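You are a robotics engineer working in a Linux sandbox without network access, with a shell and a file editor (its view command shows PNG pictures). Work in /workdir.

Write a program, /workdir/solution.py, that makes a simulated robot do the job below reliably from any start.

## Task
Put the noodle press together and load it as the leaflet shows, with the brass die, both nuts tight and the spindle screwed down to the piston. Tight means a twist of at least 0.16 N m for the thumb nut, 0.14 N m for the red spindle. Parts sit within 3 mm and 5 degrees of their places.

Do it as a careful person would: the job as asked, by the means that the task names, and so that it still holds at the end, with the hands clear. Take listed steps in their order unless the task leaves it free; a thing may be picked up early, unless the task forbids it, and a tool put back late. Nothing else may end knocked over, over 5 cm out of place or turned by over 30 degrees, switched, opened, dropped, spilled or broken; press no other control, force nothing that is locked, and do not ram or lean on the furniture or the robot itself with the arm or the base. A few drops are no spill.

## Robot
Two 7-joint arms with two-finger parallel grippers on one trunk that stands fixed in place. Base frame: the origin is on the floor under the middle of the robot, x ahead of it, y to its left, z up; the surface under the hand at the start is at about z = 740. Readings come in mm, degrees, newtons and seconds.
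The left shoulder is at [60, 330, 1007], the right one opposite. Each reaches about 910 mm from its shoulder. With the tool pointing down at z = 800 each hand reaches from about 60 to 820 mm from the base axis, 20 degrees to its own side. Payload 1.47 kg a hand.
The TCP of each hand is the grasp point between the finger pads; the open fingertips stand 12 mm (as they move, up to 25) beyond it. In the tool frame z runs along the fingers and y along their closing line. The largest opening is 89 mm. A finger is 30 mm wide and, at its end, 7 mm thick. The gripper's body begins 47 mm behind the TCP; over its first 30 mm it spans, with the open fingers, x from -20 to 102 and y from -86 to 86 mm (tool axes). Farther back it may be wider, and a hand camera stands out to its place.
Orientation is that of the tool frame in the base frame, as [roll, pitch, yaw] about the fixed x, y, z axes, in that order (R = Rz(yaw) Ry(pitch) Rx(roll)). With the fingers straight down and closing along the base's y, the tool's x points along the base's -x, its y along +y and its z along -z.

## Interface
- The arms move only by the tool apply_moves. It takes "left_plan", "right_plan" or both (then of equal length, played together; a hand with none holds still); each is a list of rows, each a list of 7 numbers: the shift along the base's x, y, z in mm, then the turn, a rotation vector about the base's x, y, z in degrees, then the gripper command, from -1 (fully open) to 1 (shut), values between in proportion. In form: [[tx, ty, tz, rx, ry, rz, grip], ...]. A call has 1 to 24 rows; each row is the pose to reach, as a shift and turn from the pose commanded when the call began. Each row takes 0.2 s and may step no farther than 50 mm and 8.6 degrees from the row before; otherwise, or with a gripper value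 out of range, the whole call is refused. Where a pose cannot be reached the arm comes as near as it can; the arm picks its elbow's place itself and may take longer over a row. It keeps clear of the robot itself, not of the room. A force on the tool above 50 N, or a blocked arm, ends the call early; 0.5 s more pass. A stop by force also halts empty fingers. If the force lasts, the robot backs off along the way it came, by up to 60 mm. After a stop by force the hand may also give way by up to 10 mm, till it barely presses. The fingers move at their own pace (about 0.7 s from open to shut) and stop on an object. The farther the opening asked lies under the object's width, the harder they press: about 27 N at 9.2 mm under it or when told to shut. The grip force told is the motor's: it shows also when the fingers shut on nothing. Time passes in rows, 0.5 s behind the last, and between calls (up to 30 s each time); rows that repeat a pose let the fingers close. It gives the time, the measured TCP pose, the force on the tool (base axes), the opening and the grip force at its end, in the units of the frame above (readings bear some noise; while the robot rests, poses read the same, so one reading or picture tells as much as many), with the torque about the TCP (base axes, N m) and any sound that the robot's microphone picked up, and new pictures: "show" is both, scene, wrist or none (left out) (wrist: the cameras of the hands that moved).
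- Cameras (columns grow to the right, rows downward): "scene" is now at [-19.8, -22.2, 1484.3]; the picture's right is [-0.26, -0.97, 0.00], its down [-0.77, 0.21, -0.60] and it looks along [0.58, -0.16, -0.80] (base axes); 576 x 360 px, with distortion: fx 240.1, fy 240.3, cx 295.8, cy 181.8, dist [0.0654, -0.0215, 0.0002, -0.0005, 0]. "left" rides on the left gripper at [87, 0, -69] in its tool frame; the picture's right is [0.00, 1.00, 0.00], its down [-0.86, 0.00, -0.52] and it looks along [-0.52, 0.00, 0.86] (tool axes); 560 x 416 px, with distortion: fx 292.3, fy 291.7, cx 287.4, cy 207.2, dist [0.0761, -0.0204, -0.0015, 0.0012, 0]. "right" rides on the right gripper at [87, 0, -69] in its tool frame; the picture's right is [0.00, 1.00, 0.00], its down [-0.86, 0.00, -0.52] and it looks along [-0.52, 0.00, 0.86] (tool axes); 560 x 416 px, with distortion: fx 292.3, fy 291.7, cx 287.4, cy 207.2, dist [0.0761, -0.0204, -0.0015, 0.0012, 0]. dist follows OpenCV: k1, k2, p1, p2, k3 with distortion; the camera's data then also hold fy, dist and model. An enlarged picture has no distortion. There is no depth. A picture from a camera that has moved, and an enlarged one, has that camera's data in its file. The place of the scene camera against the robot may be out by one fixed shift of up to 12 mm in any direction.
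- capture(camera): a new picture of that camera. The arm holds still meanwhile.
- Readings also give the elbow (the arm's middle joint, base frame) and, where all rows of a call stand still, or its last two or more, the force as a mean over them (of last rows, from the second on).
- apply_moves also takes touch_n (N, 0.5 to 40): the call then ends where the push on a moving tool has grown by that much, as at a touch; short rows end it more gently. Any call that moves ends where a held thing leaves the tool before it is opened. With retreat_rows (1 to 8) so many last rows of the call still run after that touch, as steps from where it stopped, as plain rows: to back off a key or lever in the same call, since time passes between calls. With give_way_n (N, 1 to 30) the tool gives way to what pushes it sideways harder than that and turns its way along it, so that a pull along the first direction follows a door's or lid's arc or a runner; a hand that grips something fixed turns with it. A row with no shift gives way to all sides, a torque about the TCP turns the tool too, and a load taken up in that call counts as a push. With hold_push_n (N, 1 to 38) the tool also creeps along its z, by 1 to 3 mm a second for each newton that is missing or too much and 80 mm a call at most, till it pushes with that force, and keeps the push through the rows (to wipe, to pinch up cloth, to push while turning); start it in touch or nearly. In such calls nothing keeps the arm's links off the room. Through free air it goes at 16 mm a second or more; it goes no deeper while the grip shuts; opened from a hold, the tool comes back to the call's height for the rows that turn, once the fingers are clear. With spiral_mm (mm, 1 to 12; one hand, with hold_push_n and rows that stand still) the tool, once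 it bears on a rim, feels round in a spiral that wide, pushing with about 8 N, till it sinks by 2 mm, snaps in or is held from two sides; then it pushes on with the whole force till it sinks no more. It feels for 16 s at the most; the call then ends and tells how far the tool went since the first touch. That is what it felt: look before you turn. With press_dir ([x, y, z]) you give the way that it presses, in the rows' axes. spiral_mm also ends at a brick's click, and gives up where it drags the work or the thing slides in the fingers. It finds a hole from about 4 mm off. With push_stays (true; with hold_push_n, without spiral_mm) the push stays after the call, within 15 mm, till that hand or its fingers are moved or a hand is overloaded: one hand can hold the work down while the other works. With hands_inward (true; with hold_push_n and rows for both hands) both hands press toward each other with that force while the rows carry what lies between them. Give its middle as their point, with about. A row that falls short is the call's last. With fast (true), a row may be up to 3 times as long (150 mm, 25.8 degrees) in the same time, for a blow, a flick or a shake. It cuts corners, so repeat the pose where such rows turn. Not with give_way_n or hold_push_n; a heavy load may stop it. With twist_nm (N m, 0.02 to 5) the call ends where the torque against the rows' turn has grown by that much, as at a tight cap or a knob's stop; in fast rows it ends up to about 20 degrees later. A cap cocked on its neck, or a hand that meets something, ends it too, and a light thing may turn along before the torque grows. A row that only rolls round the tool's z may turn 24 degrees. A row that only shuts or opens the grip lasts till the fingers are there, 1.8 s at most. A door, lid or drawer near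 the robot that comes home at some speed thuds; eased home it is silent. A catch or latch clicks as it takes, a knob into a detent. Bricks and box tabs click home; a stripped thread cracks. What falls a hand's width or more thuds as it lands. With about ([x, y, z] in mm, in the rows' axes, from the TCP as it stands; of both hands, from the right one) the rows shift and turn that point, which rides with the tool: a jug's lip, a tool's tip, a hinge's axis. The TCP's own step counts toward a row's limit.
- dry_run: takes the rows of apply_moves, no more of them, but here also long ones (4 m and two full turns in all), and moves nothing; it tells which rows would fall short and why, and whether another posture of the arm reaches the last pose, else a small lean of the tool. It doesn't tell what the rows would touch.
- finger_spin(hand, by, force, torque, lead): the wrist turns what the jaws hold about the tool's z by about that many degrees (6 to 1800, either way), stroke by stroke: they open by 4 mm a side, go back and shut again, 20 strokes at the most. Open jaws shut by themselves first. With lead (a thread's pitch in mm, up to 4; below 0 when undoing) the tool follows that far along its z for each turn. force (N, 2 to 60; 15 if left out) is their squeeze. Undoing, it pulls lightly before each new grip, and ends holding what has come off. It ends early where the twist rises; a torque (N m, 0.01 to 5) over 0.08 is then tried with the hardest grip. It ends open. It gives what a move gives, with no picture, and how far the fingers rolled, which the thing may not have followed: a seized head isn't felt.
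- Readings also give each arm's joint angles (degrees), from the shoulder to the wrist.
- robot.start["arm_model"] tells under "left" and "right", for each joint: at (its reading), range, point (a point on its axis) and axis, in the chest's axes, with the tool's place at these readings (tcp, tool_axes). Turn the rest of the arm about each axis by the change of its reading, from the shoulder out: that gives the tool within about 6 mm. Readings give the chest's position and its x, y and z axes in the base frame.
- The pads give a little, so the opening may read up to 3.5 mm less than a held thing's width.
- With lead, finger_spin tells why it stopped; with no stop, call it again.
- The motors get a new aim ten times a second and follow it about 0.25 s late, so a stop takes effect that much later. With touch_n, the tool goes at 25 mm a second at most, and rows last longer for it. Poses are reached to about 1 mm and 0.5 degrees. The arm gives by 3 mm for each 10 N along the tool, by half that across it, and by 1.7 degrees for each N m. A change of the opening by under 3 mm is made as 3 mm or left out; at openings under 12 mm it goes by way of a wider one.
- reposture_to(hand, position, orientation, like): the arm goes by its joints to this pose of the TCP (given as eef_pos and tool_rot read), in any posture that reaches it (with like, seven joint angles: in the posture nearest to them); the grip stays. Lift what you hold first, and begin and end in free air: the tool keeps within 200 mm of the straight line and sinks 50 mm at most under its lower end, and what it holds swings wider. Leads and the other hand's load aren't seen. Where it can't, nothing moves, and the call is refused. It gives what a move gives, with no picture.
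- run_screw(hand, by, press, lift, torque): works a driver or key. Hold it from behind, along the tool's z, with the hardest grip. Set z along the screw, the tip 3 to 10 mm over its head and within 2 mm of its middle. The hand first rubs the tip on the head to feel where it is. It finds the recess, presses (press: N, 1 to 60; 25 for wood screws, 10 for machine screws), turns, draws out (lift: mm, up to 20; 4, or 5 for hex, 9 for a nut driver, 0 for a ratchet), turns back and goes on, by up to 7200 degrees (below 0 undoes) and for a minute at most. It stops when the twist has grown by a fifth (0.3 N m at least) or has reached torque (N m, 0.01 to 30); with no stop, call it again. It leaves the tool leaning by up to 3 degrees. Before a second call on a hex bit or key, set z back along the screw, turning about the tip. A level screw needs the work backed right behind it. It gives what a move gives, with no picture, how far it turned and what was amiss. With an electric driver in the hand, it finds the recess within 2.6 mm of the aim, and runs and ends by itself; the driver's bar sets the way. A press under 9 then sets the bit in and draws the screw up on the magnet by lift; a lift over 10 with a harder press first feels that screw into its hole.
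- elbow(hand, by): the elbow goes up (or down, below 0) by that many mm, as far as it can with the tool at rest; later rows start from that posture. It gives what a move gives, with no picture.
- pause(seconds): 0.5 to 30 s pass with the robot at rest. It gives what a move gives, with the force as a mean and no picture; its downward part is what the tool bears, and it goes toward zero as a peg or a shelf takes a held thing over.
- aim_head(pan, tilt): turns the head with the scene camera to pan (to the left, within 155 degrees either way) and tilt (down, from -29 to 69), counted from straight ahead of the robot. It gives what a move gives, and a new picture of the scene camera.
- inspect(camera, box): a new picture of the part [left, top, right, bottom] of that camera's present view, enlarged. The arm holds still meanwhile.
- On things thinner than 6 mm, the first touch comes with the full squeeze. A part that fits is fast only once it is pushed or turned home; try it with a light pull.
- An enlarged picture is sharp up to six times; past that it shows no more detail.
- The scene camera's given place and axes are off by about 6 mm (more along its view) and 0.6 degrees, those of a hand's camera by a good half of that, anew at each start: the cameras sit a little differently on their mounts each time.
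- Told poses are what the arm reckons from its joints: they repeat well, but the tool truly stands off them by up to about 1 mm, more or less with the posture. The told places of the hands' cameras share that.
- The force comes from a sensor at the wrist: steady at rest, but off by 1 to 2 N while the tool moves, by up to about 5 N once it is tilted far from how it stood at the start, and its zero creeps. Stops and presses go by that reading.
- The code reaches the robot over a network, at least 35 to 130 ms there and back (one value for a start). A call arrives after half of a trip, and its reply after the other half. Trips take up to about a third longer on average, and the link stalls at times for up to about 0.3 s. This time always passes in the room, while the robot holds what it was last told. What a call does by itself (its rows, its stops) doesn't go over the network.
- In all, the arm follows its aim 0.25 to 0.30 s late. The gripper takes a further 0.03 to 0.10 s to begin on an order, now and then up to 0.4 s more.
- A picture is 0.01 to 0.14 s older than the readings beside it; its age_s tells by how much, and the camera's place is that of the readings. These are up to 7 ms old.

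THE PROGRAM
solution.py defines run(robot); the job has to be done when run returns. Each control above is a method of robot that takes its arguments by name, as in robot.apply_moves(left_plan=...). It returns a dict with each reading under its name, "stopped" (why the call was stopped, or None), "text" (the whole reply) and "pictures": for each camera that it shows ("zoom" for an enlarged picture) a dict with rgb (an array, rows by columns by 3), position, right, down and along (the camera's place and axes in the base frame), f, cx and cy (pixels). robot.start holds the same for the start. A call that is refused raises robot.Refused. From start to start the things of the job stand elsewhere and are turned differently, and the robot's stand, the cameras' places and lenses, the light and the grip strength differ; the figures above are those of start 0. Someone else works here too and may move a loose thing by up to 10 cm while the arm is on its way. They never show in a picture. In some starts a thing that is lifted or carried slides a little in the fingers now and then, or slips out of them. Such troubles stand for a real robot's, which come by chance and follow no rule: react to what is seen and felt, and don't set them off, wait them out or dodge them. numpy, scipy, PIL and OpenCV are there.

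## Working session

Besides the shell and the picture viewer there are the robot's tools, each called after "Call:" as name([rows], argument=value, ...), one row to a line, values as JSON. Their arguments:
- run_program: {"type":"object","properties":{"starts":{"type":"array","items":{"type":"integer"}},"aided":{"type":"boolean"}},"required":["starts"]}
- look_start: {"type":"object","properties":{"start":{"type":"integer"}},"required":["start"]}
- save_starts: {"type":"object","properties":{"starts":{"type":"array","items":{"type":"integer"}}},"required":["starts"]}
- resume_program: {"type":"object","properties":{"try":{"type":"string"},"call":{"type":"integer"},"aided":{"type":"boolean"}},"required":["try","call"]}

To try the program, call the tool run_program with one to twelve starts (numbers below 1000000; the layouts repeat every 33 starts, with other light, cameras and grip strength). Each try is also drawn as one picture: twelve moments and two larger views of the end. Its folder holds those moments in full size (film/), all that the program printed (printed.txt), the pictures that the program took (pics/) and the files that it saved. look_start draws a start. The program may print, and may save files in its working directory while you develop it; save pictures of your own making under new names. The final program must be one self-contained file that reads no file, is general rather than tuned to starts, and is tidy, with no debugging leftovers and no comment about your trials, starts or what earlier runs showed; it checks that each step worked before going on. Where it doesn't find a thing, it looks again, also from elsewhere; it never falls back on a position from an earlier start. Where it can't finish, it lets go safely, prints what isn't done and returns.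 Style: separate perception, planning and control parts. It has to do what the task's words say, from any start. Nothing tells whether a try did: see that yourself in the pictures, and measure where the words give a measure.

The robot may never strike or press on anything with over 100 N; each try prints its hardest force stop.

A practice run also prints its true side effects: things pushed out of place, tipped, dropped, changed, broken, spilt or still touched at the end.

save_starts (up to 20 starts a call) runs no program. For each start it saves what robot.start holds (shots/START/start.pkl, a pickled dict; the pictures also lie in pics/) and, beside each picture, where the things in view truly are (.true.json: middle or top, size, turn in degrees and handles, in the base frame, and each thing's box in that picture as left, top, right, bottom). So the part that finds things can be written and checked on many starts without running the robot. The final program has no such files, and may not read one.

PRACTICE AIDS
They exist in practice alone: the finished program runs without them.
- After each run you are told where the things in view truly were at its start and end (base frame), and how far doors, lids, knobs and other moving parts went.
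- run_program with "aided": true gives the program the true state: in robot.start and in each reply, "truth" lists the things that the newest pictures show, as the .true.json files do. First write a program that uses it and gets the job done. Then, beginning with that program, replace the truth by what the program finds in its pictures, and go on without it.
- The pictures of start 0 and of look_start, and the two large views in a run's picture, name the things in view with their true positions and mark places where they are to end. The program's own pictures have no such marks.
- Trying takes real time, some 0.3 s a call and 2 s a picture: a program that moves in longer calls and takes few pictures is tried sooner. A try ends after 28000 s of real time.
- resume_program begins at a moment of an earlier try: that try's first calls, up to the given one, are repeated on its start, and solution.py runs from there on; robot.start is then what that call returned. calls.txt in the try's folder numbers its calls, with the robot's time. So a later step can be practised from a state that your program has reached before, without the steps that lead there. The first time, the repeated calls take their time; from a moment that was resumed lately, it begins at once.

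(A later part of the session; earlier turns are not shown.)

```bash
cd /workdir && sed -n 1,330p src/2_perception.py
```

```text
# ======================================================================================
# Perception
# ======================================================================================

class View:
    """A picture without distortion, and the pose of its camera (x right, y down, z along the view)."""

    def __init__(self, rgb, camera, f, cx, cy):
        self.rgb, self.camera, self.f, self.centre = rgb, camera, f, np.array([cx, cy], float)
        self.tones = np.log(rgb.astype(np.float32) + 6.0)
        self._slopes = self._hues = None

    @classmethod
    def of(cls, picture):
        axes = Rotation.from_matrix(np.stack([picture[k] for k in ("right", "down", "along")], 1)).as_matrix()
        return cls(np.asarray(picture["rgb"]), pose(picture["position"], axes), picture["f"], picture["cx"],
                   picture["cy"])

    @classmethod
    def joined(cls, tiles):
        """One view from enlarged tiles that were taken from the same place."""
        f = tiles[0].f
        corners = np.array([[-t.centre * f / t.f, (t.rgb.shape[1::-1] - t.centre) * f / t.f] for t in tiles])
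        centre, size = -corners[:, 0].min(0), np.ceil(corners[:, 1].max(0) - corners[:, 0].min(0)).astype(int)
        total, weight = np.zeros((size[1], size[0], 3), np.float32), np.zeros((size[1], size[0]), np.float32)
        for tile in tiles:
            scale = f / tile.f
            affine = np.hstack([np.eye(2) * scale, (centre - tile.centre * scale)[:, None]])
            inside = np.pad(np.ones(np.subtract(tile.rgb.shape[:2], 2), np.uint8), 1)
            share = cv2.warpAffine(np.minimum(cv2.distanceTransform(inside, cv2.DIST_L1, 3), 8), affine,
                                   tuple(size)) + 1e-6
            total += share[..., None] * cv2.warpAffine(tile.rgb, affine, tuple(size), borderMode=cv2.BORDER_REPLICATE)
            weight += share
        return cls((total / weight[..., None]).astype(np.uint8), tiles[0].camera, f, *centre)

    @property
    def eye(self):
        return self.camera[:3, 3]

    def pixels(self, seen):
        """Pixels of points given in the camera's frame."""
        return self.centre + self.f * seen[..., :2] / np.maximum(seen[..., 2:], 1.0)

    def project(self, points):
        return self.pixels(carry(inverse(self.camera), points))

    def holds(self, pixels, border=3.0):
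        return ((pixels > border) & (pixels < np.subtract(self.rgb.shape[1::-1], border + 1))).all(-1)

    def on_plane(self, pixels, height):
        rays = np.concatenate([(pixels - self.centre) / self.f, np.ones(pixels.shape[:-1] + (1,))],
                              -1) @ self.camera[:3, :3].T
        return self.eye + rays * (height - self.eye[2]) / np.minimum(rays[..., 2:], -1e-3)

    def slopes(self):
        """Gradients of the tones along columns and rows, and the size that counts as a clear edge."""
        if self._slopes is None:
            smooth = cv2.GaussianBlur(self.tones, (0, 0), 1.0)
            du, dv = (cv2.Sobel(smooth, cv2.CV_32F, *order, ksize=3, scale=0.125) for order in ((1, 0), (0, 1)))
            grain = np.median(np.sqrt((du[::3, ::3] ** 2 + dv[::3, ::3] ** 2).sum(-1)))
            self._slopes = du, dv, 0.015 + 1.5 * grain
        return self._slopes

    def edge_field(self, blur):
        """The directions of the edges as doubled angles, spread over some pixels; a clear edge has a size near 1."""
        du, dv, clear = self.slopes()
        uu, vv, uv = ((a * b).sum(-1) for a, b in ((du, du), (dv, dv), (du, dv)))
        edges = cv2.GaussianBlur(np.dstack([uu - vv, 2 * uv]) / (uu + vv + (1.3 * clear) ** 2)[..., None], (0, 0), blur)
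        edges *= 0.8 * math.hypot(blur, 1.0)
        return (edges / np.maximum(np.linalg.norm(edges, axis=-1, keepdims=True), 1.0)).astype(np.float32)

    def hues(self):
        """Redness, blueness and brightness against those of the table's wood, which cancels the light's colour."""
        if self._hues is None:
            red, green, blue = cv2.split(cv2.GaussianBlur(self.tones, (0, 0), 1.0))
            hues = np.dstack([red - green, blue - green, (red + green + blue) / 3])
            some = hues[::4, ::4].reshape(-1, 3)
            wood = some[(np.abs(some[:, 0] - 0.42) < 0.2) & (np.abs(some[:, 1] + 0.5) < 0.22)]
            self._hues = hues - (np.median(wood, axis=0) if len(wood) > 50 else np.float32((0.42, -0.5, 4.3)))
        return self._hues


def sample(image, pixels):
    flat = pixels.reshape(len(pixels), -1, 2).astype(np.float32)
    values = cv2.remap(image, flat[..., 0], flat[..., 1], cv2.INTER_LINEAR, borderMode=cv2.BORDER_REPLICATE)
    return values.reshape(pixels.shape[:-1] + image.shape[2:])


def doubled(along):
    """What View.edge_field holds on edges that run in these directions."""
    return np.stack([along[..., 1] ** 2 - along[..., 0] ** 2, -2 * along[..., 0] * along[..., 1]], -1)


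def thinned(contour, count):
    """So many points of a contour, each standing for the same weight."""
    run = np.cumsum(contour[:, 6])
    return contour[np.searchsorted(run, (np.arange(count) + 0.5) * run[-1] / count)]


# --- fitting a model to the edges of pictures ----------------------------------------------

class EdgeSearch:
    """The edges of a picture that lie across the visible contour of a shape, within a reach in mm."""

    def __init__(self, view, shape, seen_pose, reach, hidden_by=None):
        self.view = view
        eye = inverse(seen_pose)[:3, 3]
        contour = shape.contour(eye)
        contour = contour[view.holds(view.pixels(carry(seen_pose, contour[:, :3])))]
        in_base = view.camera @ seen_pose

        def distance(points):
            own = shape.distance(points)
            return own if hidden_by is None else np.minimum(own, hidden_by(carry(in_base, points)) - 0.2)
        contour = contour[in_sight(contour[:, :3], eye, distance)] if len(contour) else contour
        self.points, self.weights = contour[:, :3], contour[:, 6]
        if len(contour):
            self._measure(contour, seen_pose, reach)

    def _measure(self, contour, seen_pose, reach):
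        view, seen = self.view, carry(seen_pose, self.points)
        self.start = view.pixels(seen)
        along = unit(view.pixels(carry(seen_pose, self.points + 0.1 * contour[:, 3:6])) - self.start)
        self.across = along[:, ::-1] * (1, -1)
        self.pixel = seen[:, 2] / view.f
        half = int(np.clip(reach / np.median(self.pixel), 7, 90))
        steps = np.arange(-half, half + 1.0)
        grid = (self.start[:, None, None] + steps[None, :, None, None] * self.across[:, None, None]
                + np.array([-2.0, 0.0, 2.0])[None, None, :, None] * along[:, None, None])
        du, dv, clear = view.slopes()
        du, dv = sample(du, grid).mean(2), sample(dv, grid).mean(2)
        cross, lengthwise = (np.linalg.norm(du * d[:, None, :1] + dv * d[:, None, 1:], axis=-1)
                             for d in (self.across, along))
        before, here, after = cross[:, :-2], cross[:, 1:-1], cross[:, 2:]
        aligned = here ** 2 / (here ** 2 + 2 * lengthwise[:, 1:-1] ** 2 + 1e-12)
        strength = ((here >= before) & (here > after)) * aligned * here ** 2 / (here ** 2 + clear ** 2)
        fraction = np.clip(0.5 * (before - after) / np.minimum(before - 2 * here + after, -1e-9), -0.5, 0.5)
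        strongest = np.argsort(-strength, axis=1)[:, :12]
        self.strength = np.take_along_axis(strength, strongest, 1)
        self.offsets = np.take_along_axis((steps[1:-1] + fraction) * self.pixel[:, None], strongest, 1)

    def displacement(self, seen_pose):
        """How far each contour point has gone across its edge, in mm."""
        return ((self.view.pixels(carry(seen_pose, self.points)) - self.start) * self.across).sum(1) * self.pixel


class Evidence:
    """The edges near the contours of some shapes, and how those contours move with the numbers that are sought."""

    def __init__(self, sightings, poses_of, numbers, spread, reach):
        self.origin, self.spread = numbers, spread
        searches = [EdgeSearch(view, shape, seen, reach, hidden_by)
                    for (view, shape, hidden_by), seen in zip(sightings, poses_of(numbers))]
        self.enough = sum(len(search.points) for search in searches) >= 12
        if self.enough:
            nudged = [zip(searches, poses_of(numbers + nudge)) for nudge in 0.05 * np.eye(len(numbers))]
            ways = [[search.displacement(seen) for search, seen in pairs if len(search.points)] for pairs in nudged]
            self.slope = np.stack([np.concatenate(each) for each in ways], 1) / 0.05
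            self.strength, self.offsets, self.pixel, self.weights = (
                np.concatenate([getattr(search, name) for search in searches if len(search.points)]).astype(np.float32)
                for name in ("strength", "offsets", "pixel", "weights"))

    def _matches(self, moves, width):
        ways = self.offsets - ((moves - self.origin) @ self.slope.T).astype(np.float32)[..., None]
        squares = np.minimum((ways / np.maximum(np.float32(width), 0.7 * self.pixel)[:, None]) ** 2, 50)
        return ways, self.strength * np.exp(-0.5 * squares)

    def settle(self, moves, widths):
        """Lets rows of numbers slide to where the contours lie on edges, looking less and less far."""
        for width in np.repeat(widths, 4):
            ways, matches = self._matches(moves, width)
            total = matches.sum(-1) + 1e-9
            weighted = self.slope.T * (self.weights * total / (total + 0.3))[:, None] / (4 * max(width, 0.4) ** 2)
            pull = weighted @ ((matches * ways).sum(-1) / total)[..., None] - (moves / self.spread ** 2)[..., None]
            moves = moves + np.linalg.solve(weighted @ self.slope + np.diag(self.spread ** -2), pull)[..., 0]
        return moves

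    def support(self, moves, width=0.45):
        """The share of the contours that lies on edges."""
        return self._matches(moves, width)[1].max(-1) @ self.weights / self.weights.sum()


def fit_edges(sightings, poses_of, spread, reach=7.0, fine=0.3, starts=60):
    """Finds the numbers for which the models lie on the edges seen, and the share of their contours that then does.

    sightings: (view, shape, distance function of what may hide it); poses_of(numbers): each shape's pose in its
    camera's frame; spread: how far from zero each number is expected; reach: how far a contour may be off, in mm.
    """
    spread = np.asarray(spread, float)
    zero = np.zeros(len(spread))
    rough = Evidence(sightings, poses_of, zero, spread, reach)
    if not rough.enough:
        return zero, 0.0

    def doubt(numbers):
        return 0.004 * ((numbers / spread) ** 2).sum(-1)
    moves = np.random.default_rng(0).normal(size=(starts, len(spread))) * spread * np.linspace(0, 1.4, starts)[:, None]
    moves[::3] = rough.settle(moves[::3], (reach / 3, reach / 5))
    moves = rough.settle(moves, (reach / 8, reach / 14))
    merits, results = rough.support(moves, max(reach / 14, 0.45)) - doubt(moves), [(zero, 0.0)]
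    least = merits.max() - 0.08
    while merits.max() > least and len(results) < 4:
        numbers = moves[merits.argmax()]
        merits[np.abs((moves - numbers) @ rough.slope.T).mean(1) < reach / 14] = -1
        for widths in np.geomspace(max(reach / 8, fine), fine, 4).reshape(2, 2):
            near = Evidence(sightings, poses_of, numbers, spread, 3 * widths[0])
            numbers = near.settle(numbers[None], widths)[0] if near.enough else numbers
        results.append((numbers, float(near.support(numbers)) if near.enough else 0.0))
    return max(results, key=lambda result: result[1] - doubt(result[0]))


def fit_thing(views, thing, spread, hidden_by=None, axes=None, riders=(), **effort):
    """Refines a thing's pose; spread: expected shifts along and turns about the given axes (the base's by default).

    riders: things that sit on it and move with it.
    """
    axes = np.eye(3) if axes is None else axes
    spread = np.asarray(spread, float)
    free, centre = np.flatnonzero(spread), thing.centre
    pairs = list(itertools.product(views, [thing, *riders]))

    def motion_of(numbers):
        change = np.zeros(6)
        change[free] = numbers
        return shifted(turned_about(np.eye(4), centre, axes @ change[3:]), axes @ change[:3])

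    def poses_of(numbers):
        motion = motion_of(numbers)
        return [inverse(view.camera) @ motion @ each.frame for view, each in pairs]
    numbers, support = fit_edges([(view, each.shape, hidden_by and hidden_by(each)) for view, each in pairs],
                                 poses_of, spread[free], **effort)
    return Thing(thing.shape, motion_of(numbers) @ thing.frame, support)


def best_fit(views, shape, frames, *arguments, **effort):
    """The best of the fits that start from some frames; the lobes of the spindle's knob are tried in several turns."""
    rolls = (0, 15, 30, 45) if shape is SPINDLE else (0,)
    return max((fit_thing(views, Thing(shape, frame @ turn(Z * roll)), *arguments, **effort)
                for frame in frames for roll in rolls), key=lambda thing: thing.score)


def slid_guesses(view, held, tool, opening, count):
    """The likeliest frames of a thing that may have slid far between the pads and swung about their closing line."""
    shape, axes, pads = held.shape, tool[:3, :3], carry(tool, pad_points(opening, 5.0))
    field = view.edge_field(1.4 * view.f / length(held.centre - view.eye))
    sideways = np.arange(-75, 76, 2.5) if shape in (CRADLE, BAR) else np.arange(-30, 31, 2.5)
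    all_shifts = np.array([(x, 0, z) for x in sideways for z in np.arange(-15, 56, 2.5)]) @ axes.T
    guesses = [(0.0, held.frame)]
    for angle in range(-90, 91, 6):
        frame = turned_about(held.frame, carry(tool, Z * 12.0), axes[:, 1] * angle)
        shifts = all_shifts[Thing(shape, frame).distance(pads[0] - all_shifts[:, None]).min(1) < 4.0]
        if len(shifts):
            eye = carry(inverse(shifted(frame, 10 * axes[:, 2])), view.eye)
            contour = thinned(shape.contour(eye), 150)
            contour = contour[in_sight(contour[:, :3], eye, shape.distance)]
            facing = np.linalg.norm(np.cross(contour[:, 3:6], unit(contour[:, :3] - eye)), axis=1)
            pixels, ahead = (view.project(carry(frame, contour[:, :3] + way * contour[:, 3:6]) + shifts[:, None])
                             for way in (0, 0.5))
            scores = (dot(sample(field, pixels), doubled(unit(ahead - pixels))) * view.holds(pixels)
                      * np.minimum(2 * facing, 1)).mean(1)
            guesses.append((scores.max(), shifted(frame, shifts[scores.argmax()])))
    return [frame for _, frame in sorted(guesses, key=lambda guess: -guess[0])[:count]]


def fit_held(view, held, tool, opening, hidden_by):
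    """Refines the pose of a thing between the pads; it stays near the one known unless another fits clearly better."""
    spread = (2.5, 1.5, 3, 4, 5, 4) if held.shape in (DISH, SPINDLE) else (2.5, 0.8, 3, 1.2, 4, 1.2)
    near, far = (best_fit([view], held.shape, frames, spread, hidden_by, tool[:3, :3], reach=9.0)
                 for frames in ([held.frame], slid_guesses(view, held, tool, opening, 2)))
    return far if far.score > near.score + 0.1 else near


def calibrate(views, guesses, stand_spread, error_spread, hiders=None):
    """The error of a camera's told pose, and the stand's pose, from views of the stand and guesses of its frame."""
    def error_of(numbers):
        return pose(numbers[3:6], rotation(numbers[6:]))

    def from_guess(guess):
        def frame_of(numbers):
            return shifted(guess @ turn(Z * numbers[2]), (numbers[0], numbers[1], 0))
        numbers, support = fit_edges([(view, STAND, hidden_by)
                                      for view, hidden_by in zip(views, hiders or [None] * len(views))],
                                     lambda n: [inverse(view.camera @ error_of(n)) @ frame_of(n) for view in views],
                                     (*stand_spread, *error_spread), 16.0, 0.25, 120)
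        return error_of(numbers), Thing(STAND, frame_of(numbers), support)
    return max(map(from_guess, guesses), key=lambda result: result[1].score)


def hider(things, fingers=None):
    """For any thing, the distance function of all else that may stand before it."""
    def before(target):
        solids = [thing.distance for thing in things if thing is not target
                  and length((thing.centre - target.centre)[:2]) < thing.shape.radius + target.shape.radius + 90]
        solids += [fingers] if fingers else []
        return (lambda points: np.min([solid(points) for solid in solids], axis=0)) if solids else None
    return before


# --- searching the table ---------------------------------------------------------------------

# Middle and spread of each colour's hues.
COLOURS = {
    "teak": ((0.0, 0.0, 0.0), (0.09, 0.12, 0.7)),
    "grey": ((-0.35, 0.36, 0.07), (0.08, 0.10, 0.35)),
    "cream": ((-0.32, 0.31, 0.75), (0.09, 0.12, 0.40)),
    "paper": ((-0.32, 0.33, 0.9), (0.09, 0.12, 0.35)),
    "wood": ((0.08, -0.11, 0.15), (0.07, 0.09, 0.35)),
    "pine": ((-0.16, 0.02, 0.5), (0.07, 0.12, 0.40)),
    "brass": ((-0.03, -0.62, -0.2), (0.16, 0.28, 0.60)),
    "steel": ((-0.28, 0.30, 0.2), (0.11, 0.14, 0.55)),
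    "black": ((-0.34, 0.42, -0.55), (0.11, 0.13, 0.30)),
    "red": ((0.82, 0.18, -0.55), (0.28, 0.22, 0.70)),
}


def likeness(hues, colour):
    middle, spread = np.float32(COLOURS[colour])
    return np.exp(-0.5 * (((hues - middle) / spread) ** 2).sum(-1))


def colour_match(view, thing):
    """How well the faces of a thing that are in sight show its colour, from 0 to 1."""
    spots = thing.shape.seen_from(carry(inverse(thing.frame), view.eye) - thing.shape.middle)[1]
    pixels = view.project(carry(thing.frame, spots))
    pixels = pixels[view.holds(pixels)]
    return float(likeness(sample(view.hues(), pixels), thing.shape.colour).mean()) if len(pixels) else 0.0


class Scan:
```

```bash
cd /workdir && cat dev/rp.py; ls dev; ls runs | tail -30; ls /tmp/E111.pkl; ls runs/047_start111; ls runs/047_start111/pics | tail -120 | head -60
```

```text
"""helpers to replay a clean run's pictures"""
exec(open('/workdir/dev/load.py').read())
def pic(run,n,err=np.eye(4)):
    f='/workdir/runs/%s/pics/%03d_zoom'%(run,n); v=View.of(dict(json.load(open(f+'.json')),rgb=cv2.imread(f+'.png')[...,::-1].copy())); v.tool=v.camera@inverse(CAMERA_AT); v.camera=v.camera@err; return v
def numbers(run): return sorted(int(os.path.basename(f).split('_')[0]) for f in glob.glob('/workdir/runs/%s/pics/*_zoom.png'%run))
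def calib(run,ns,at):
    vs=[pic(run,n) for n in ns]; g=[Scan(v,STAND,*around(at,130)).candidates(0,1)[0].frame for v in vs]
    return calibrate(vs,g,(8,8,2),(3.5,3.5,6,.35,.35,.35),[fingers_at(v.tool,89) for v in vs])
at.py
c1.py
c2.py
c3.py
dims.py
e1.py
ed.py
endstate.py
final.py
g1.py
g10.py
g11.py
g12.py
g13.py
g14.py
g15.py
g16.py
g2.py
g3.py
g4.py
g5.py
g6.py
g7.py
g8.py
g9.py
h1.py
h2.py
h3.py
h4.py
h5.py
h6.py
hooks.py
kin.py
layouts.pkl
layouts.py
load.py
loads.py
mk.py
mk.sh
moved.py
p1.py
rect.py
rp.py
sheet.py
sim.py
sol_026.py
sol_027.py
sol_034.py
sol_037.py
sol_038.py
sol_039.py
sol_043.py
sol_046.py
sp.py
src_034
src_037
src_038
src_039
src_041
src_042
src_043
src_046
t1.py
t2.py
t3.py
t4.py
t5.py
t6.py
t7.py
wrap.py
x1.py
x2.py
x3.py
x4.py
x5.py
x6.py
x7.py
x8.py
x9.py
xlib.py
zp.py
zt.py
043_start32
044_start106
045_start106
045_start109
045_start12
045_start3
045_start45
045_start56
046_start106
046_start109
046_start200
046_start201
046_start202
046_start203
046_start204
046_start205
047_start111
047_start112
047_start113
047_start114
047_start115
047_start116
047_start117
047_start118
047_start119
047_start120
047_start121
047_start122
048_start111
049_start111
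/tmp/E111.pkl
calls.txt
film
film.png
pics
printed.txt
solution.py
661_zoom.json
661_zoom.png
662_zoom.json
662_zoom.png
663_zoom.json
663_zoom.png
669_zoom.json
669_zoom.png
670_zoom.json
670_zoom.png
671_zoom.json
671_zoom.png
672_zoom.json
672_zoom.png
680_zoom.json
680_zoom.png
684_zoom.json
684_zoom.png
685_zoom.json
685_zoom.png
686_zoom.json
686_zoom.png
691_zoom.json
691_zoom.png
708_zoom.json
708_zoom.png
710_zoom.json
710_zoom.png
711_zoom.json
711_zoom.png
712_zoom.json
712_zoom.png
718_zoom.json
718_zoom.png
735_zoom.json
735_zoom.png
738_zoom.json
738_zoom.png
744_zoom.json
744_zoom.png
745_zoom.json
745_zoom.png
746_zoom.json
746_zoom.png
749_zoom.json
749_zoom.png
763_zoom.json
763_zoom.png
769_zoom.json
769_zoom.png
776_zoom.json
776_zoom.png
780_zoom.json
780_zoom.png
781_zoom.json
781_zoom.png
782_zoom.json
782_zoom.png
788_zoom.json
788_zoom.png
```

```bash
cd /workdir && sed -n 330,566p src/2_perception.py; cat dev/load.py dev/mk.py dev/sim.py; cat dev/hooks.py
```

```text
class Scan:
    """Slides a shape over a rectangle of the table and scores its contour and colour at each place and turn."""

    PATCH = 240.0

    def __init__(self, view, shape, low, high):
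        self.view, self.shape = view, shape
        self.cell = cell = float(np.clip(shape.radius / 22, 2.0, 10.0))
        span = np.subtract(high, low)
        self.patches = np.ceil(span / self.PATCH).astype(int)
        self.side = np.ceil(span / self.patches / cell).astype(int)
        self.margin = int(shape.radius / cell) + 3
        self.origin = np.subtract(low, self.margin * cell)
        pixel = length(np.append(np.add(low, high) / 2, TABLE_Z) - view.eye) / view.f
        blur = max(0.6 * cell / pixel, 0.5)
        self.field = np.dstack([view.edge_field(blur),
                                cv2.GaussianBlur(likeness(view.hues(), shape.colour), (0, 0), blur)])
        self.levels = {}

    def _level(self, level):
        """Edge directions (as doubled angles) and colour on a level plane, cut into all windows of a patch's size."""
        if level not in self.levels:
            view, cell = self.view, self.cell
            plane = np.array([[cell, 0, self.origin[0]], [0, cell, self.origin[1]], [0, 0, TABLE_Z + level * cell],
                              [0, 0, 1]])
            lens = np.array([[view.f, 0, view.centre[0]], [0, view.f, view.centre[1]], [0, 0, 1]])
            size = self.patches * self.side + 2 * self.margin
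            flat = cv2.warpPerspective(self.field, lens @ inverse(view.camera)[:3] @ plane, tuple(size),
                                       flags=cv2.INTER_LINEAR | cv2.WARP_INVERSE_MAP)
            self.levels[level] = sliding_window_view(np.ascontiguousarray(flat.transpose(2, 1, 0)), tuple(self.side),
                                                     (1, 2))
        return self.levels[level]

    def _scores(self, frame, corner, centre):
        """The scores over the patch at a corner cell, for the shape at a frame over the patch's centre."""
        contour, spots = self.shape.seen_from(carry(inverse(frame), self.view.eye) - self.shape.middle)
        contour = thinned(contour, 48)
        points = carry(frame, np.vstack([contour[:, :3], spots]))
        along = unit(self.view.project(carry(frame, contour[:, :3] + contour[:, 3:6])) - self.view.project(points[:48]))
        weights = np.zeros((len(points), 3), np.float32)
        weights[:48, :2] = doubled(along) / 48
        weights[48:, 2] = 0.6 / max(len(spots), 1)
        levels = np.round((points[:, 2] - TABLE_Z) / self.cell).astype(int)
        flat = self.view.on_plane(self.view.project(points), (TABLE_Z + levels * self.cell)[:, None])
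        cells = np.clip(np.round((flat[:, :2] - centre) / self.cell).astype(int), -self.margin, self.margin) + corner
        scores = np.zeros(self.side, np.float32)
        for level in np.unique(levels):
            mine = levels == level
            scores += np.tensordot(weights[mine].T, self._level(level)[:, cells[mine, 0], cells[mine, 1]], 2)
        return scores

    def candidates(self, tilt, count, yaws=None, floor=TABLE_Z):
        """The best places and turns for the shape resting at a tilt."""
        shape = self.shape
        yaws = shape.yaws(tilt, math.degrees(1.7 * self.cell / shape.radius)) if yaws is None else yaws
        turns = list(itertools.product(yaws, (0, 20, 40) if shape is SPINDLE and tilt % 180 else (0,)))
        best = np.zeros(self.patches * self.side, np.float32)
        best_turn = np.zeros(best.shape, int)
        for index in itertools.product(*map(range, self.patches)):
            first = np.multiply(index, self.side)
            area = tuple(slice(a, a + n) for a, n in zip(first, self.side))
            centre = self.origin + (first + self.margin + self.side / 2) * self.cell
            if carry(inverse(self.view.camera), np.append(centre, TABLE_Z))[2] > 20:
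                scores = np.array([self._scores(shape.resting(tilt, yaw, centre, roll, floor), first + self.margin,
                                                centre) for yaw, roll in turns])
                best[area], best_turn[area] = scores.max(0), scores.argmax(0)
        found = []
        for _ in range(count):
            cell = np.array(np.unravel_index(best.argmax(), best.shape))
            place, (yaw, roll) = self.origin + (cell + self.margin) * self.cell, turns[best_turn[tuple(cell)]]
            found.append(Thing(shape, shape.resting(tilt, yaw, place, roll, floor), float(best.max())))
            cv2.circle(best, tuple(map(int, cell[::-1])), int(0.6 * shape.radius / self.cell), 0, -1)
        return found


def refine(view, guess, others, fingers=None, slack=0.7):
    """Fits a thing that rests on the table or leans on the board; slack is the doubt in the table's height."""
    shape, hidden_by = guess.shape, hider(others, fingers)
    if shape is SPINDLE:
        return best_fit([view], shape, [guess.frame], (4, 4, slack + 0.5, 1.5, 1.5, 4), hidden_by)
    yaw = 4.0 if shape.period or 10 < lean(guess.frame) < 170 else 0.0
    flat = fit_thing([view], guess, (4, 4, slack, 0, 0, yaw), hidden_by)
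    if shape is DOUGH or any(other.shape is BOARD and other.distance(guess.skin).min() < 3 for other in others):
        leaning = fit_thing([view], guess, (4, 4, 3, 6, 6, yaw), hidden_by)
        return leaning if leaning.score > flat.score + 0.05 else flat
    return flat


def least_outline(view, thing, hidden_by):
    """The share of a thing's contour that lies on edges, in the direction for which that share is least."""
    edges = EdgeSearch(view, thing.shape, inverse(view.camera) @ thing.frame, 2.0, hidden_by(thing))
    if len(edges.points) < 12:
        return 0.0
    matches = (edges.strength
               * np.exp(-0.5 * (edges.offsets / np.maximum(0.5, 0.7 * edges.pixel)[:, None]) ** 2)).max(1)
    weights = edges.weights * (circle(1.0, count=24) @ edges.across.T) ** 4
    return float((weights @ matches / (weights.sum(1) + 1.0)).min())


def is_mistaken(view, thing):
    """Whether colours show that a brass die is the steel one, or that an upturned cross bar has its collar up."""
    if thing.shape is BAR and lean(thing.frame) > 150:
        rings = np.array([patch(circle(10, (x, 0), 12), 0) for x in (0, -30, 30)])
        collar, *beside = np.median(sample(view.hues(), view.project(carry(thing.frame, rings)))[..., 1], axis=1)
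        return np.mean(beside) - collar > 0.08
    if thing.shape is DIE:
        return colour_match(view, Thing(STEEL_DIE, thing.frame)) > 0.2 + 2 * colour_match(view, thing)
    return False


class Sighting(Thing):
    """A thing that a search has found; rank orders rivals, and trust is low where it may be a chance likeness."""

    SURE, LIKELY, FAINT = 0.56, 0.46, 0.3

    def __init__(self, view, guess, others, fingers, slack):
        fitted = refine(view, guess, others, fingers, slack)
        super().__init__(fitted.shape, fitted.frame, fitted.score)
        self.colour = colour_match(view, self)
        self.rank = guess.score + self.score + 0.12 * (abs(lean(guess.frame) - self.shape.tilts[0]) < 1)
        self.trust = (self.score + least_outline(view, self, hider(others, fingers))) / 2

    @property
    def is_plain(self):
        """Whether one picture is proof enough: outline and colour agree, and it lies on the bare table."""
        return self.trust >= self.SURE and self.colour > 0.15 and self.lies_on_table

    def fits_into(self, scene):
        """Whether there is room for it; a trusted one may have nudged its neighbours or overhang the table."""
        return (scene.on_table(self.centre[None]) and (self.trust >= self.SURE or scene.on_table(self.skin, -12.0))
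                and not clashes(self, scene.things, 14.0 if self.trust >= self.LIKELY else 3.0))


def clashes(thing, others, overlap=3.0):
    """Whether a thing would take up the room of another."""
    return any(min(other.distance(thing.skin).min(), thing.distance(other.skin).min()) < -overlap
               or length(other.centre - thing.centre) < 15
               for other in others if BOARD not in (other.shape, thing.shape) or other.shape is thing.shape)


def around(point, reach):
    return np.subtract(point[:2], reach), np.add(point[:2], reach)


def search(view, shape, area, scene, tilts=None, count=3, fingers=None, slack=0.7, least=0.33, floor=TABLE_Z):
    """The things of a shape that a picture shows in a rectangle of the table, the likeliest first."""
    def is_possible(guess):
        return (guess.score > 0.45 and all(other.distance(guess.centre) > -1 for other in scene.things)
                and all(in_sight(guess.centre[None], view.eye, screen.distance)[0] for screen in scene.of(LEAFLET)))
    scan = Scan(view, shape, *area)
    guesses = [guess for tilt in tilts or shape.tilts[:1]
               for guess in itertools.islice(filter(is_possible, scan.candidates(tilt, 5 * count, floor=floor)), count)]
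    sightings = [Sighting(view, guess, scene.things, fingers, slack) for guess in guesses]
    return sorted((each for each in sightings if each.score > least and not is_mistaken(view, each)
                   and each.fits_into(scene)), key=lambda each: -each.rank - each.trust)


def find_table(view):
    """The table top by its long edges; its right end is where the colour of the wood ends."""
    table = Scan(view, TABLE, (450, -480), (920, 240)).candidates(0, 1, np.arange(-27, 27.1, 1.5))[0]
    shifts = np.arange(-800, 800, 10.0)
    pixels = view.project(carry(table.frame,
                                [[(x, TABLE_END + shift, 0) for x in range(-300, 301, 40)] for shift in shifts]))
    wood = (likeness(sample(view.hues(), pixels), TABLE.colour) * view.holds(pixels)).mean(1)
    table.frame = table.frame @ pose(Y * shifts[np.cumsum(wood - 0.3).argmin()])
    return fit_thing([view], table, (15, 15, 4, 0, 0, 2), reach=30.0, fine=4.0)


def find_room(view):
    """The table with its walls and the leaflet, in a wide picture of the head camera."""
    table = find_table(view)
    leaflets = Scan(view, LEAFLET, (520, -400), (1000, 800)).candidates(0, 3, np.arange(-40, 40.1, 3))
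    leaflets = [each for each in leaflets if each.score > 0.85 and carry(inverse(table.frame), each.centre)[1] < 740]
    return table, [fit_thing([view], each, (15, 15, 4, 0, 0, 3), reach=30.0, fine=4.0) for each in leaflets[:1]]


ON_TABLE = [STAND, DISH, CRADLE, DIE, STEEL_DIE, BARREL, DOUGH, PISTON, BAR, NUT, NUT, SPINDLE, REST, BOARD]
WORK_AREA = (220.0, -700.0), (960.0, 720.0)


def find_missing(view, scene):
    """The things on the table that the scene doesn't hold yet; of two that claim one place, the surer gets it."""
    missing = collections.Counter(ON_TABLE) - collections.Counter(thing.shape for thing in scene.things)
    claims = [thing for shape, count in missing.items()
              for thing in search(view, shape, WORK_AREA, scene, count=count + 2, slack=1)]
    found = []
    for thing in sorted(claims, key=lambda thing: -thing.rank):
        clear = thing.rank + thing.colour > 1.7 and thing.colour > 0.15
        if clear and missing[thing.shape] and not clashes(thing, found):
            missing[thing.shape] -= 1
            found.append(thing)
            trace("   found", thing.shape.name, thing.centre, round(lean(thing.frame)), thing.score, thing.rank, thing.colour)
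    return found


DECKS = {STAND: 28.0, CRADLE: 16.0}  # the heights of broad tops on which a small fallen part may stay


def search_about(view, thing, scene, fingers, slack=0.7):
    """The likeliest sighting of a thing about where it is thought to rest, however it may lie, or None."""
    floor = TABLE_Z if thing.lies_on_table else thing.skin[:, 2].min()
    found = search(view, thing.shape, around(thing.centre, 22), scene, thing.shape.tilts, 1, fingers, slack,
                   floor=floor)
    return found[0] if found else None


def suspects(view, shape, area, scene, fingers):
    """Sightings in a rectangle, on the table or on what stands there, that deserve a closer look."""
    found = search(view, shape, area, scene, shape.tilts, 3, fingers, 1.0, 0.25)
    for deck in scene.things:
        low, high = np.maximum(deck.skin.min(0)[:2], area[0]), np.minimum(deck.skin.max(0)[:2], area[1])
        if deck.shape in DECKS and shape.radius < 60 and (high - low).min() > 20:
            floor = deck.frame[2, 3] + DECKS[deck.shape]
            found += [each for each in search(view, shape, (low, high), scene, shape.tilts, 2, fingers, 1.0,
                                              floor=floor) if deck.distance(np.append(each.centre[:2], floor)) < 4]
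    distinct = []
    for each in sorted(found, key=lambda each: -each.rank - each.trust):
        if all(length(other.centre - each.centre) > 20 for other in distinct):
            distinct.append(each)
    return distinct


def spot(view, shape, area, scene, enlarge, fingers):
    """The most trusted sighting of a shape in a rectangle, or None; enlarge takes a closer picture of some points."""
    best = None
    for suspect in suspects(view, shape, area, scene, fingers)[:3]:
        if best is None or best.trust < Sighting.SURE:
            close = enlarge(suspect.skin, 25)
            seen = search_about(close, suspect, scene, fingers, 1.5)
            trace("   suspect", suspect.centre, suspect.trust, suspect.rank, seen and (round(lean(seen.frame)), round(seen.trust, 2), round(seen.rank, 2), round(seen.colour, 2)))
            show(close, [seen] if seen else [], "suspect")
            best = most_trusted(best, seen)
    return best


def most_trusted(*sightings):
    return max(filter(None, sightings), key=lambda each: each.trust, default=None)
import glob,pickle,sys,time,os
for f in sorted(glob.glob('/workdir/src/[0-9]_*.py')): exec(compile(open(f).read(),f,'exec'))
np.set_printoptions(precision=2,suppress=True,linewidth=170)
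sys.path.insert(0,'/workdir/dev')
from rect import tile
NAMES={'noodle press stand':STAND,'noodle dish':DISH,'wooden cradle':CRADLE,'brass die':DIE,'slotted steel die':STEEL_DIE,'steel barrel':BARREL,'rice dough':DOUGH,'piston':PISTON,'cross bar':BAR,'thumb nut':NUT,'red spindle':SPINDLE,'spindle rest':REST,'dough board':BOARD}
def truth_thing(t):
    sh=NAMES[t['name']]; c=t['centre']
    return Thing(sh,pose((c[0],c[1],t['foot_top_z'][0]),rotation(Z*t['yaw'])))
def overlay(view,things,scale=1,hidden_by=None,gamma=.75,col=(0,255,0)):
    im=cv2.resize(((view.rgb/255.)**gamma*255).astype(np.uint8)[...,::-1],None,fx=scale,fy=scale,interpolation=cv2.INTER_CUBIC).copy()
    for t in things:
        s=EdgeSearch(view,t.shape,inverse(view.camera)@t.frame,1,hidden_by)
        if len(s.points):
            for p in s.start: cv2.circle(im,tuple(np.round(((p+.5)*scale-.5)*16).astype(int)),14,col,-1,cv2.LINE_AA,4)
    return im
SHAPES={s.name:s for s in ON_TABLE+[LEAFLET,TABLE]}
class Shot:
    def __init__(s,run,n):
        s.read(sorted(glob.glob('/workdir/runs/%s*/v%03d_*.pkl'%(run,n)),key=lambda f:len(f.split('/')[3]))[0])
    def read(s,f):
        d=s.d=pickle.load(open(f,'rb')); th=lambda t:t and Thing(SHAPES[t[0]],t[1])
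        s.view=View(cv2.imdecode(d['png'],1),*d['cam']); s.things=[th(t) for t in d['things']]; s.press=[s.things[i] for i in d['press']]; s.scene=Scene(th(d['table']),s.things)
        s.shown=[th(t) for t in d['shown']]; s.side=min(SIDES,key=lambda k:length((d['tools'][k][0]@CAMERA_AT)[:3,3]-s.view.eye))
        s.tool,s.opening=d['tools'][s.side]; s.fingers=fingers_at(s.tool,s.opening); s.load=th(d['hands'][s.side][1]); s.held=s.load and Thing(s.load.shape,s.tool@s.load.frame)
def save(ims,cols=2): cv2.imwrite('/tmp/a.png',tile(ims,cols))
def rectify(view,frame,z,x0,x1,y0,y1,s=14):
    xs=np.arange(x0,x1,1/s); ys=np.arange(y0,y1,1/s); P=np.stack(np.broadcast_arrays(xs[None],ys[:,None],z),-1).astype(float)
    px=view.project(carry(frame,P)).astype(np.float32); im=cv2.remap(((view.rgb/255.)**.8*255).astype(np.uint8)[...,::-1],px[...,0],px[...,1],cv2.INTER_CUBIC)
    for x in range(int(np.ceil(x0)),int(x1)):
        for y in range(int(np.ceil(y0)),int(y1)):
            if x%2==0 and y%2==0: cv2.circle(im,(int((x-x0)*s),int((y-y0)*s)),2 if x%10==0 and y%10==0 else 1,(0,255,0) if x%10 or y%10 else (0,0,255),-1)
    return im
import json
def zoom_views(run,first,count):
    fs=sorted(glob.glob('/workdir/runs/%s*/pics/*_zoom.json'%run))[first:first+count]
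    return [View.of(dict(json.load(open(f)),rgb=cv2.imread(f[:-4]+'png')[...,::-1].copy())) for f in fs]
def load_state(run,call=None):
    fs=sorted(glob.glob('/workdir/runs/%s*/state_c*.pkl'%run),key=lambda f:int(f.split('_c')[-1][:-4]))
    d=pickle.load(open(fs[-1] if call is None else [f for f in fs if f.endswith('_c%d.pkl'%call)][0],'rb')); th=lambda t:t and Thing(SHAPES[t[0]],t[1])
    job=Job.__new__(Job); job.scene=Scene(th(d['table']),[th(t) for t in d['things']]); job.press=[job.scene.things[i] for i in d['press']]; return job
trace=show=lambda *a:0
def last_shot(run,call):
    fs=sorted(glob.glob('/workdir/runs/%s/v*.pkl'%run)); best=None
    for f in fs:
        if pickle.load(open(f,'rb'))['calls']<=call: best=int(f.split('/v')[-1][:3])
    return Shot(run,best)
def job_of(s):
    job=Job.__new__(Job); job.scene=s.scene; job.press=s.press; return job
def top(sc,extra=(),s=.8):
    im=np.full((int(900*s),int(1600*s),3),255,np.uint8)
    P=lambda p:(int((800-p[1])*s),int((1100-p[0])*s))
    for t,c in [(t,(0,0,0)) for t in sc.things+[sc.table]]+[(t,(0,0,255)) for t in extra]:
        for p in t.skin: cv2.circle(im,P(p),1,c,-1)
    return im
import sys,glob,base64
s=''.join(open(f).read() for f in sorted(glob.glob('/workdir/src/[0-9]_*.py')))+open('/workdir/dev/hooks.py').read()
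if len(sys.argv)>2: s+='\nSTATE=pickle.loads(base64.b64decode(%r))\n'%base64.b64encode(open(sys.argv[2],'rb').read()).decode()
s+=open(sys.argv[1]).read()
compile(s,'solution.py','exec'); open('/workdir/solution.py','w').write(s)
"""Offline planning test: kinematic robot, perfect perception. usage: sim.py seed0 seed1 [v]"""
exec(open('/workdir/dev/load.py').read())
import traceback
L=pickle.load(open('/workdir/dev/layouts.pkl','rb'))
LOG=[]
def trace(*a): LOG.append(' '.join(str(x) for x in a).replace('np.float64',''))
dump=lambda *a:0
_p=print
def print(*a): LOG.append('PRINT '+' '.join(map(str,a)))
def layout(seed):
    r=np.random.default_rng(seed)
    while True:
        a,b=(seed,seed) if seed<20 else r.integers(20,size=2)
        M=L[b][0]@inverse(L[a][0]); M[2,3]=0
        T=[Thing(SHAPES[n],M@f) for n,f in L[a][1]]; sc=Scene(Thing(TABLE,L[b][0]),T)
        if seed>=20:
            for t in T:
                if t.shape in PINCHES:
                    for _ in range(20):
                        sh=np.append(r.uniform(-1,1,2)*(70 if r.random()<.2 else 15),0); n=Thing(t.shape,shifted(turned_about(t.frame,t.centre,Z*r.uniform(-180,180)),sh))
                        if min(min(o.distance(n.skin).min(),n.distance(o.skin).min()) for o in T if o is not t)>14 and sc.on_table(n.skin,10): t.frame=n.frame; break
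        if max(min(length(t.centre-s) for s in SHOULDERS.values()) for t in T if t.shape in PINCHES)<908: return sc
class Fake:
    class Refused(Exception): pass
    def __init__(s):
        s.T={k:tool_of(k,PARKED[k]) for k in SIDES}; s.o={k:89. for k in SIDES}; s.w={k:0 for k in SIDES}; s.t=0; s.start=s.read()
    def read(s):
        r={'t':s.t,'stopped':None}
        for k in SIDES:
            P=Postures(k,s.T[k])
            r.update({k+'_eef_pos':s.T[k][:3,3],k+'_tool_rot':Rotation.from_matrix(s.T[k][:3,:3]).as_euler('xyz',degrees=True),k+'_grip_width':max(s.o[k],s.w[k]),k+'_gripper_force':20.*(s.w[k]>s.o[k]),
                k+'_joint angles':P.readings,k+'_elbow':P.elbow,k+'_ft_force':[0,0,0],k+'_torque':[0,0,0]})
        return r
    def apply_moves(s,**a):
        for k in SIDES:
            if k+'_plan' in a:
                o=s.T[k]
                for row in a[k+'_plan']:
                    n=pose(o[:3,3]+row[:3],rotation(row[3:6])@o[:3,:3]); d=inverse(s.T[k])@n
                    assert length(d[:3,3])<=50 and length(rotation_vector(d[:3,:3]))<=8.6,'step'
                    if Postures(k,n).reach>646: trace('OVERREACH',k,Postures(k,n).reach)
                    s.T[k]=n; s.o[k]=(1-row[6])*44.5; s.t+=.2
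                    if s.o[k]>s.w[k]+1: s.w[k]=0
        s.t+=.6
        return s.read()
Hand.picture=lambda *a:None
_close=Hand.close_on
def close_on(h,shape,tool,width):
    h.straight(tool); h.rig.robot.w[h.side]=width; h.rig.robot.o[h.side]=0; h.set_opening(width-4.5 if shape is DOUGH else 0)
Hand.close_on=close_on
Hand.screw=lambda *a:0.3
Hand.feel_down=lambda h,z,*a:h.straight(shifted(h.tool,Z*(z-h.tool[2,3]))) or True
fit_thing=lambda v,t,*a,**k:Thing(t.shape,t.frame,1)
best_fit=lambda v,s,f,*a,**k:Thing(s,f[0],1)
class Sim(Job):
    def look_for(s,hand,thing): return True
    def measure_load(s,*a): return 0
    def measure_press(s,*a): pass
    def confirm(s,*a): pass
    def calibrate_hand(s,*a): pass
    def find_posts(s,*a): pass
    def find(s,*a): s.last_seen=None
    def forget(s,t): pass
    def insert(s,hand,step): hand.straight(shifted(hand.tool,Z*(s.seat_of(step,step.fall)[2,3]-hand.held.frame[2,3])))
def go(seed):
    LOG.clear(); job=Sim(Fake()); job.scene=layout(seed); job.press=job.scene.of(STAND); t0=time.time(); res='ok'
    try: job.complete(); job.park(*job.hands.values())
    except Trouble as t: res='FAIL %s'%t
    except Exception: res='CRASH '+traceback.format_exc()[-600:]
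    return job,res,time.time()-t0
if __name__=='__main__':
  for seed in (range(int(sys.argv[1]),int(sys.argv[2])) if sys.argv[1].isdigit() else eval(sys.argv[1])):
    job,res,dt=go(seed)
    sb=collections.Counter(l[15:] for l in LOG if 'setback' in l)
    _p(seed,res,'cpu %.0f t %.0f'%(dt,job.rig.robot.t),'wind',sum('winding' in l for l in LOG),'over',sum('OVERR' in l for l in LOG),dict(sb),
       ('stand',job.stand.centre[:2].round(),round(bearing(job.stand.frame[:3,0])),[(t.shape.name,t.centre[:2].round(),round(bearing(t.frame[:3,0]))) for t in job.scene.things if t not in job.press and t.shape.name in res]) if res!='ok' else '',flush=True)
    if sys.argv[-1]=='v': _p('\n'.join(l[:200] for l in LOG))


# ---- development hooks ----
import os,time,pickle,base64,traceback,zlib
np.set_printoptions(precision=2,suppress=True,linewidth=200)
_D={'n':0,'rig':None}
def _f(a):
    if isinstance(a,(float,np.floating)): return '%.2f'%a
    return str(a).replace('np.float64','').replace('array','')
def trace(*a):
    r=_D['rig']
    with open('log.txt','a') as f: _print('[%d %.0fs]'%(_D.get('calls',0),r.readings['t'] if r else 0),*map(_f,a),file=f)
_print=print
def print(*a): trace('PRINT',*a); _print(*a)
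def show(view,things,tag,hidden_by=None):
    im=((view.rgb/255.)**.8*255).astype(np.uint8)[...,::-1].copy()
    for t in things:
        h=hidden_by
        if h is not None and getattr(h,'__name__','')=='before': h=h(t)
        s=EdgeSearch(view,t.shape,inverse(view.camera)@t.frame,1,h)
        if len(s.points):
            for p in s.start: cv2.circle(im,tuple(np.round(p*16).astype(int)),10,(0,255,0),-1,cv2.LINE_AA,4)
    if _D.get('last_truth') and tag in('look','placed','thread','load'):
        for t in things:
            c=[q for q in _D['last_truth'] if t.shape.name.split()[-1] in q['name'] and 'board' not in q['name'] and 'rest' not in q['name']]
            if c: q=min(c,key=lambda q:length(t.centre-q['centre'])); trace('      err',t.centre-q['centre'])
    if _D.get('job') and _D['job'].scene:
        j=_D['job']; pickle.dump(dict(state(j),truth=_D.get('last_truth'),png=cv2.imencode('.png',view.rgb)[1],cam=(view.camera,view.f,*view.centre),shown=[(t.shape.name,t.frame) for t in things],tools={s:(h.tool,h.opening) for s,h in j.hands.items()}),open('v%03d_%s.pkl'%(_D['n']+1,tag),'wb'))
    _D['n']+=1; cv2.putText(im,'%d %s c%d'%(_D['n'],tag,_D.get('calls',0)),(4,14),0,.5,(0,255,255)); cv2.imwrite('v%03d_%s.jpg'%(_D['n'],tag),im)
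_call=Rig.call
def _logged(self,name,**k):
    _D['rig']=self; r=_call(self,name,**k); _D['calls']=_D.get('calls',0)+1
    if r.get('stopped') and 'asked' not in r['stopped']: trace('STOP',name,r['stopped'])
    if _D.get('joints',1) and name in('apply_moves','reposture_to','elbow'):
        for s,h in self.hands.items():
            if s+'_plan' in k or k.get('hand')==s:
                P=Postures(s,h.tool); dv=h.joints-P.readings
                if np.abs(dv).max()>_D.get('joints',30): trace('   J',s[0],np.round(stance_of(s,h.tool)),'q',np.round(h.joints),'nat',np.round(P.readings),'elbow',np.round(h._reading('elbow')),np.round(P.elbow))
    if name=='inspect' and r.get('truth'): _D['last_truth']=r['truth']
    return r
Rig.call=_logged
SHAPES={s.name:s for s in ON_TABLE+[LEAFLET,TABLE]}
def state(job):
    th=lambda t:(t.shape.name,t.frame)
    st=dict(table=th(job.scene.table),things=[th(t) for t in job.scene.things],press=[job.scene.things.index(t) for t in job.press],head=job.rig.head_error,pending=job.pending and job.scene.things.index(job.pending),last_seen=job.last_seen,
        hands={s:(h.asked,h.load and th(h.load),h.camera_error) for s,h in job.hands.items()},calls=_D.get('calls',0),
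        lens={c:dict(f=p['f'],cx=p['cx'],cy=p['cy'],shape=np.shape(p['rgb'])) for c,p in job.rig.robot.start['pictures'].items()})
    return st
def dump(job,tag):
    if not job.scene: return
    pickle.dump(state(job),open('state_c%d.pkl'%_D.get('calls',0),'wb')); trace('== step',tag)
_init=Job.__init__
def _init2(self,robot): _init(self,robot); _D['job']=self
Job.__init__=_init2
def restore(job,st):
    th=lambda t:Thing(SHAPES[t[0]],t[1])
    job.scene=Scene(th(st['table']),[th(t) for t in st['things']]); job.press=[job.scene.things[i] for i in st['press']]; job.rig.head_error=st['head']
    for s,(a,l,e) in st['hands'].items(): h=job.hands[s]; h.asked=a; h.load=l and th(l); h.camera_error=e
    job.rig.robot.start['pictures']={c:dict(p,rgb=np.zeros(p['shape'],np.uint8)) for c,p in st['lens'].items()}
    job.pending=st.get('pending') and job.scene.things[st['pending']]; job.last_seen=st.get('last_seen')
    _D['calls']=st['calls']; job.rig.aim_head()
```

```bash
cd /workdir && cat runs/047_start111/printed.txt | head -30; sed -n 596,632p runs/047_start111/calls.txt | cut -c1-260
```

```text
the thumb nut is tight at 0.29 N m
the thumb nut is tight at 0.29 N m
setback: the fingers met something on their way to the spindle
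setback: the spindle doesn't catch its thread
setback: the spindle doesn't catch its thread
setback: the spindle lies differently than seen before
setback: the fingers didn't close on the spindle
setback: the spindle lies differently than seen before
setback: the spindle doesn't catch its thread
setback: the spindle doesn't catch its thread
setback: the fingers didn't close on the spindle
setback: the spindle doesn't catch its thread
setback: the spindle doesn't catch its thread
setback: the spindle doesn't catch its thread
setback: the spindle doesn't catch its thread
setback: the spindle doesn't catch its thread
setback: the spindle doesn't catch its thread
setback: the spindle doesn't catch its thread
stopped: the spindle doesn't catch its thread
not done: spindle
596 1051.0 s apply_moves
597 1052.0 s apply_moves
598 1053.1 s apply_moves
599 1054.2 s apply_moves
600 1055.3 s apply_moves
601 1056.4 s apply_moves
602 1057.4 s apply_moves
603 1058.7 s apply_moves
604 1060.8 s apply_moves
605 1060.9 s inspect
606 1061.8 s inspect
607 1068.1 s apply_moves
608 1069.5 s reposture_to
609 1073.6 s apply_moves
610 1073.8 s inspect
611 1074.5 s inspect
612 1076.6 s inspect
613 1077.3 s inspect
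614 1078.9 s apply_moves
615 1080.1 s apply_moves
616 1081.0 s apply_moves
617 1082.9 s apply_moves
618 1087.9 s apply_moves
619 1088.0 s inspect
620 1088.8 s inspect
621 1090.7 s inspect
622 1091.4 s inspect
623 1092.9 s apply_moves
624 1096.2 s apply_moves
625 1097.0 s apply_moves
626 1098.1 s apply_moves
627 1100.0 s apply_moves
628 1101.7 s apply_moves
629 1101.8 s inspect
630 1107.6 s apply_moves
631 1108.9 s reposture_to
632 1112.2 s apply_moves
```

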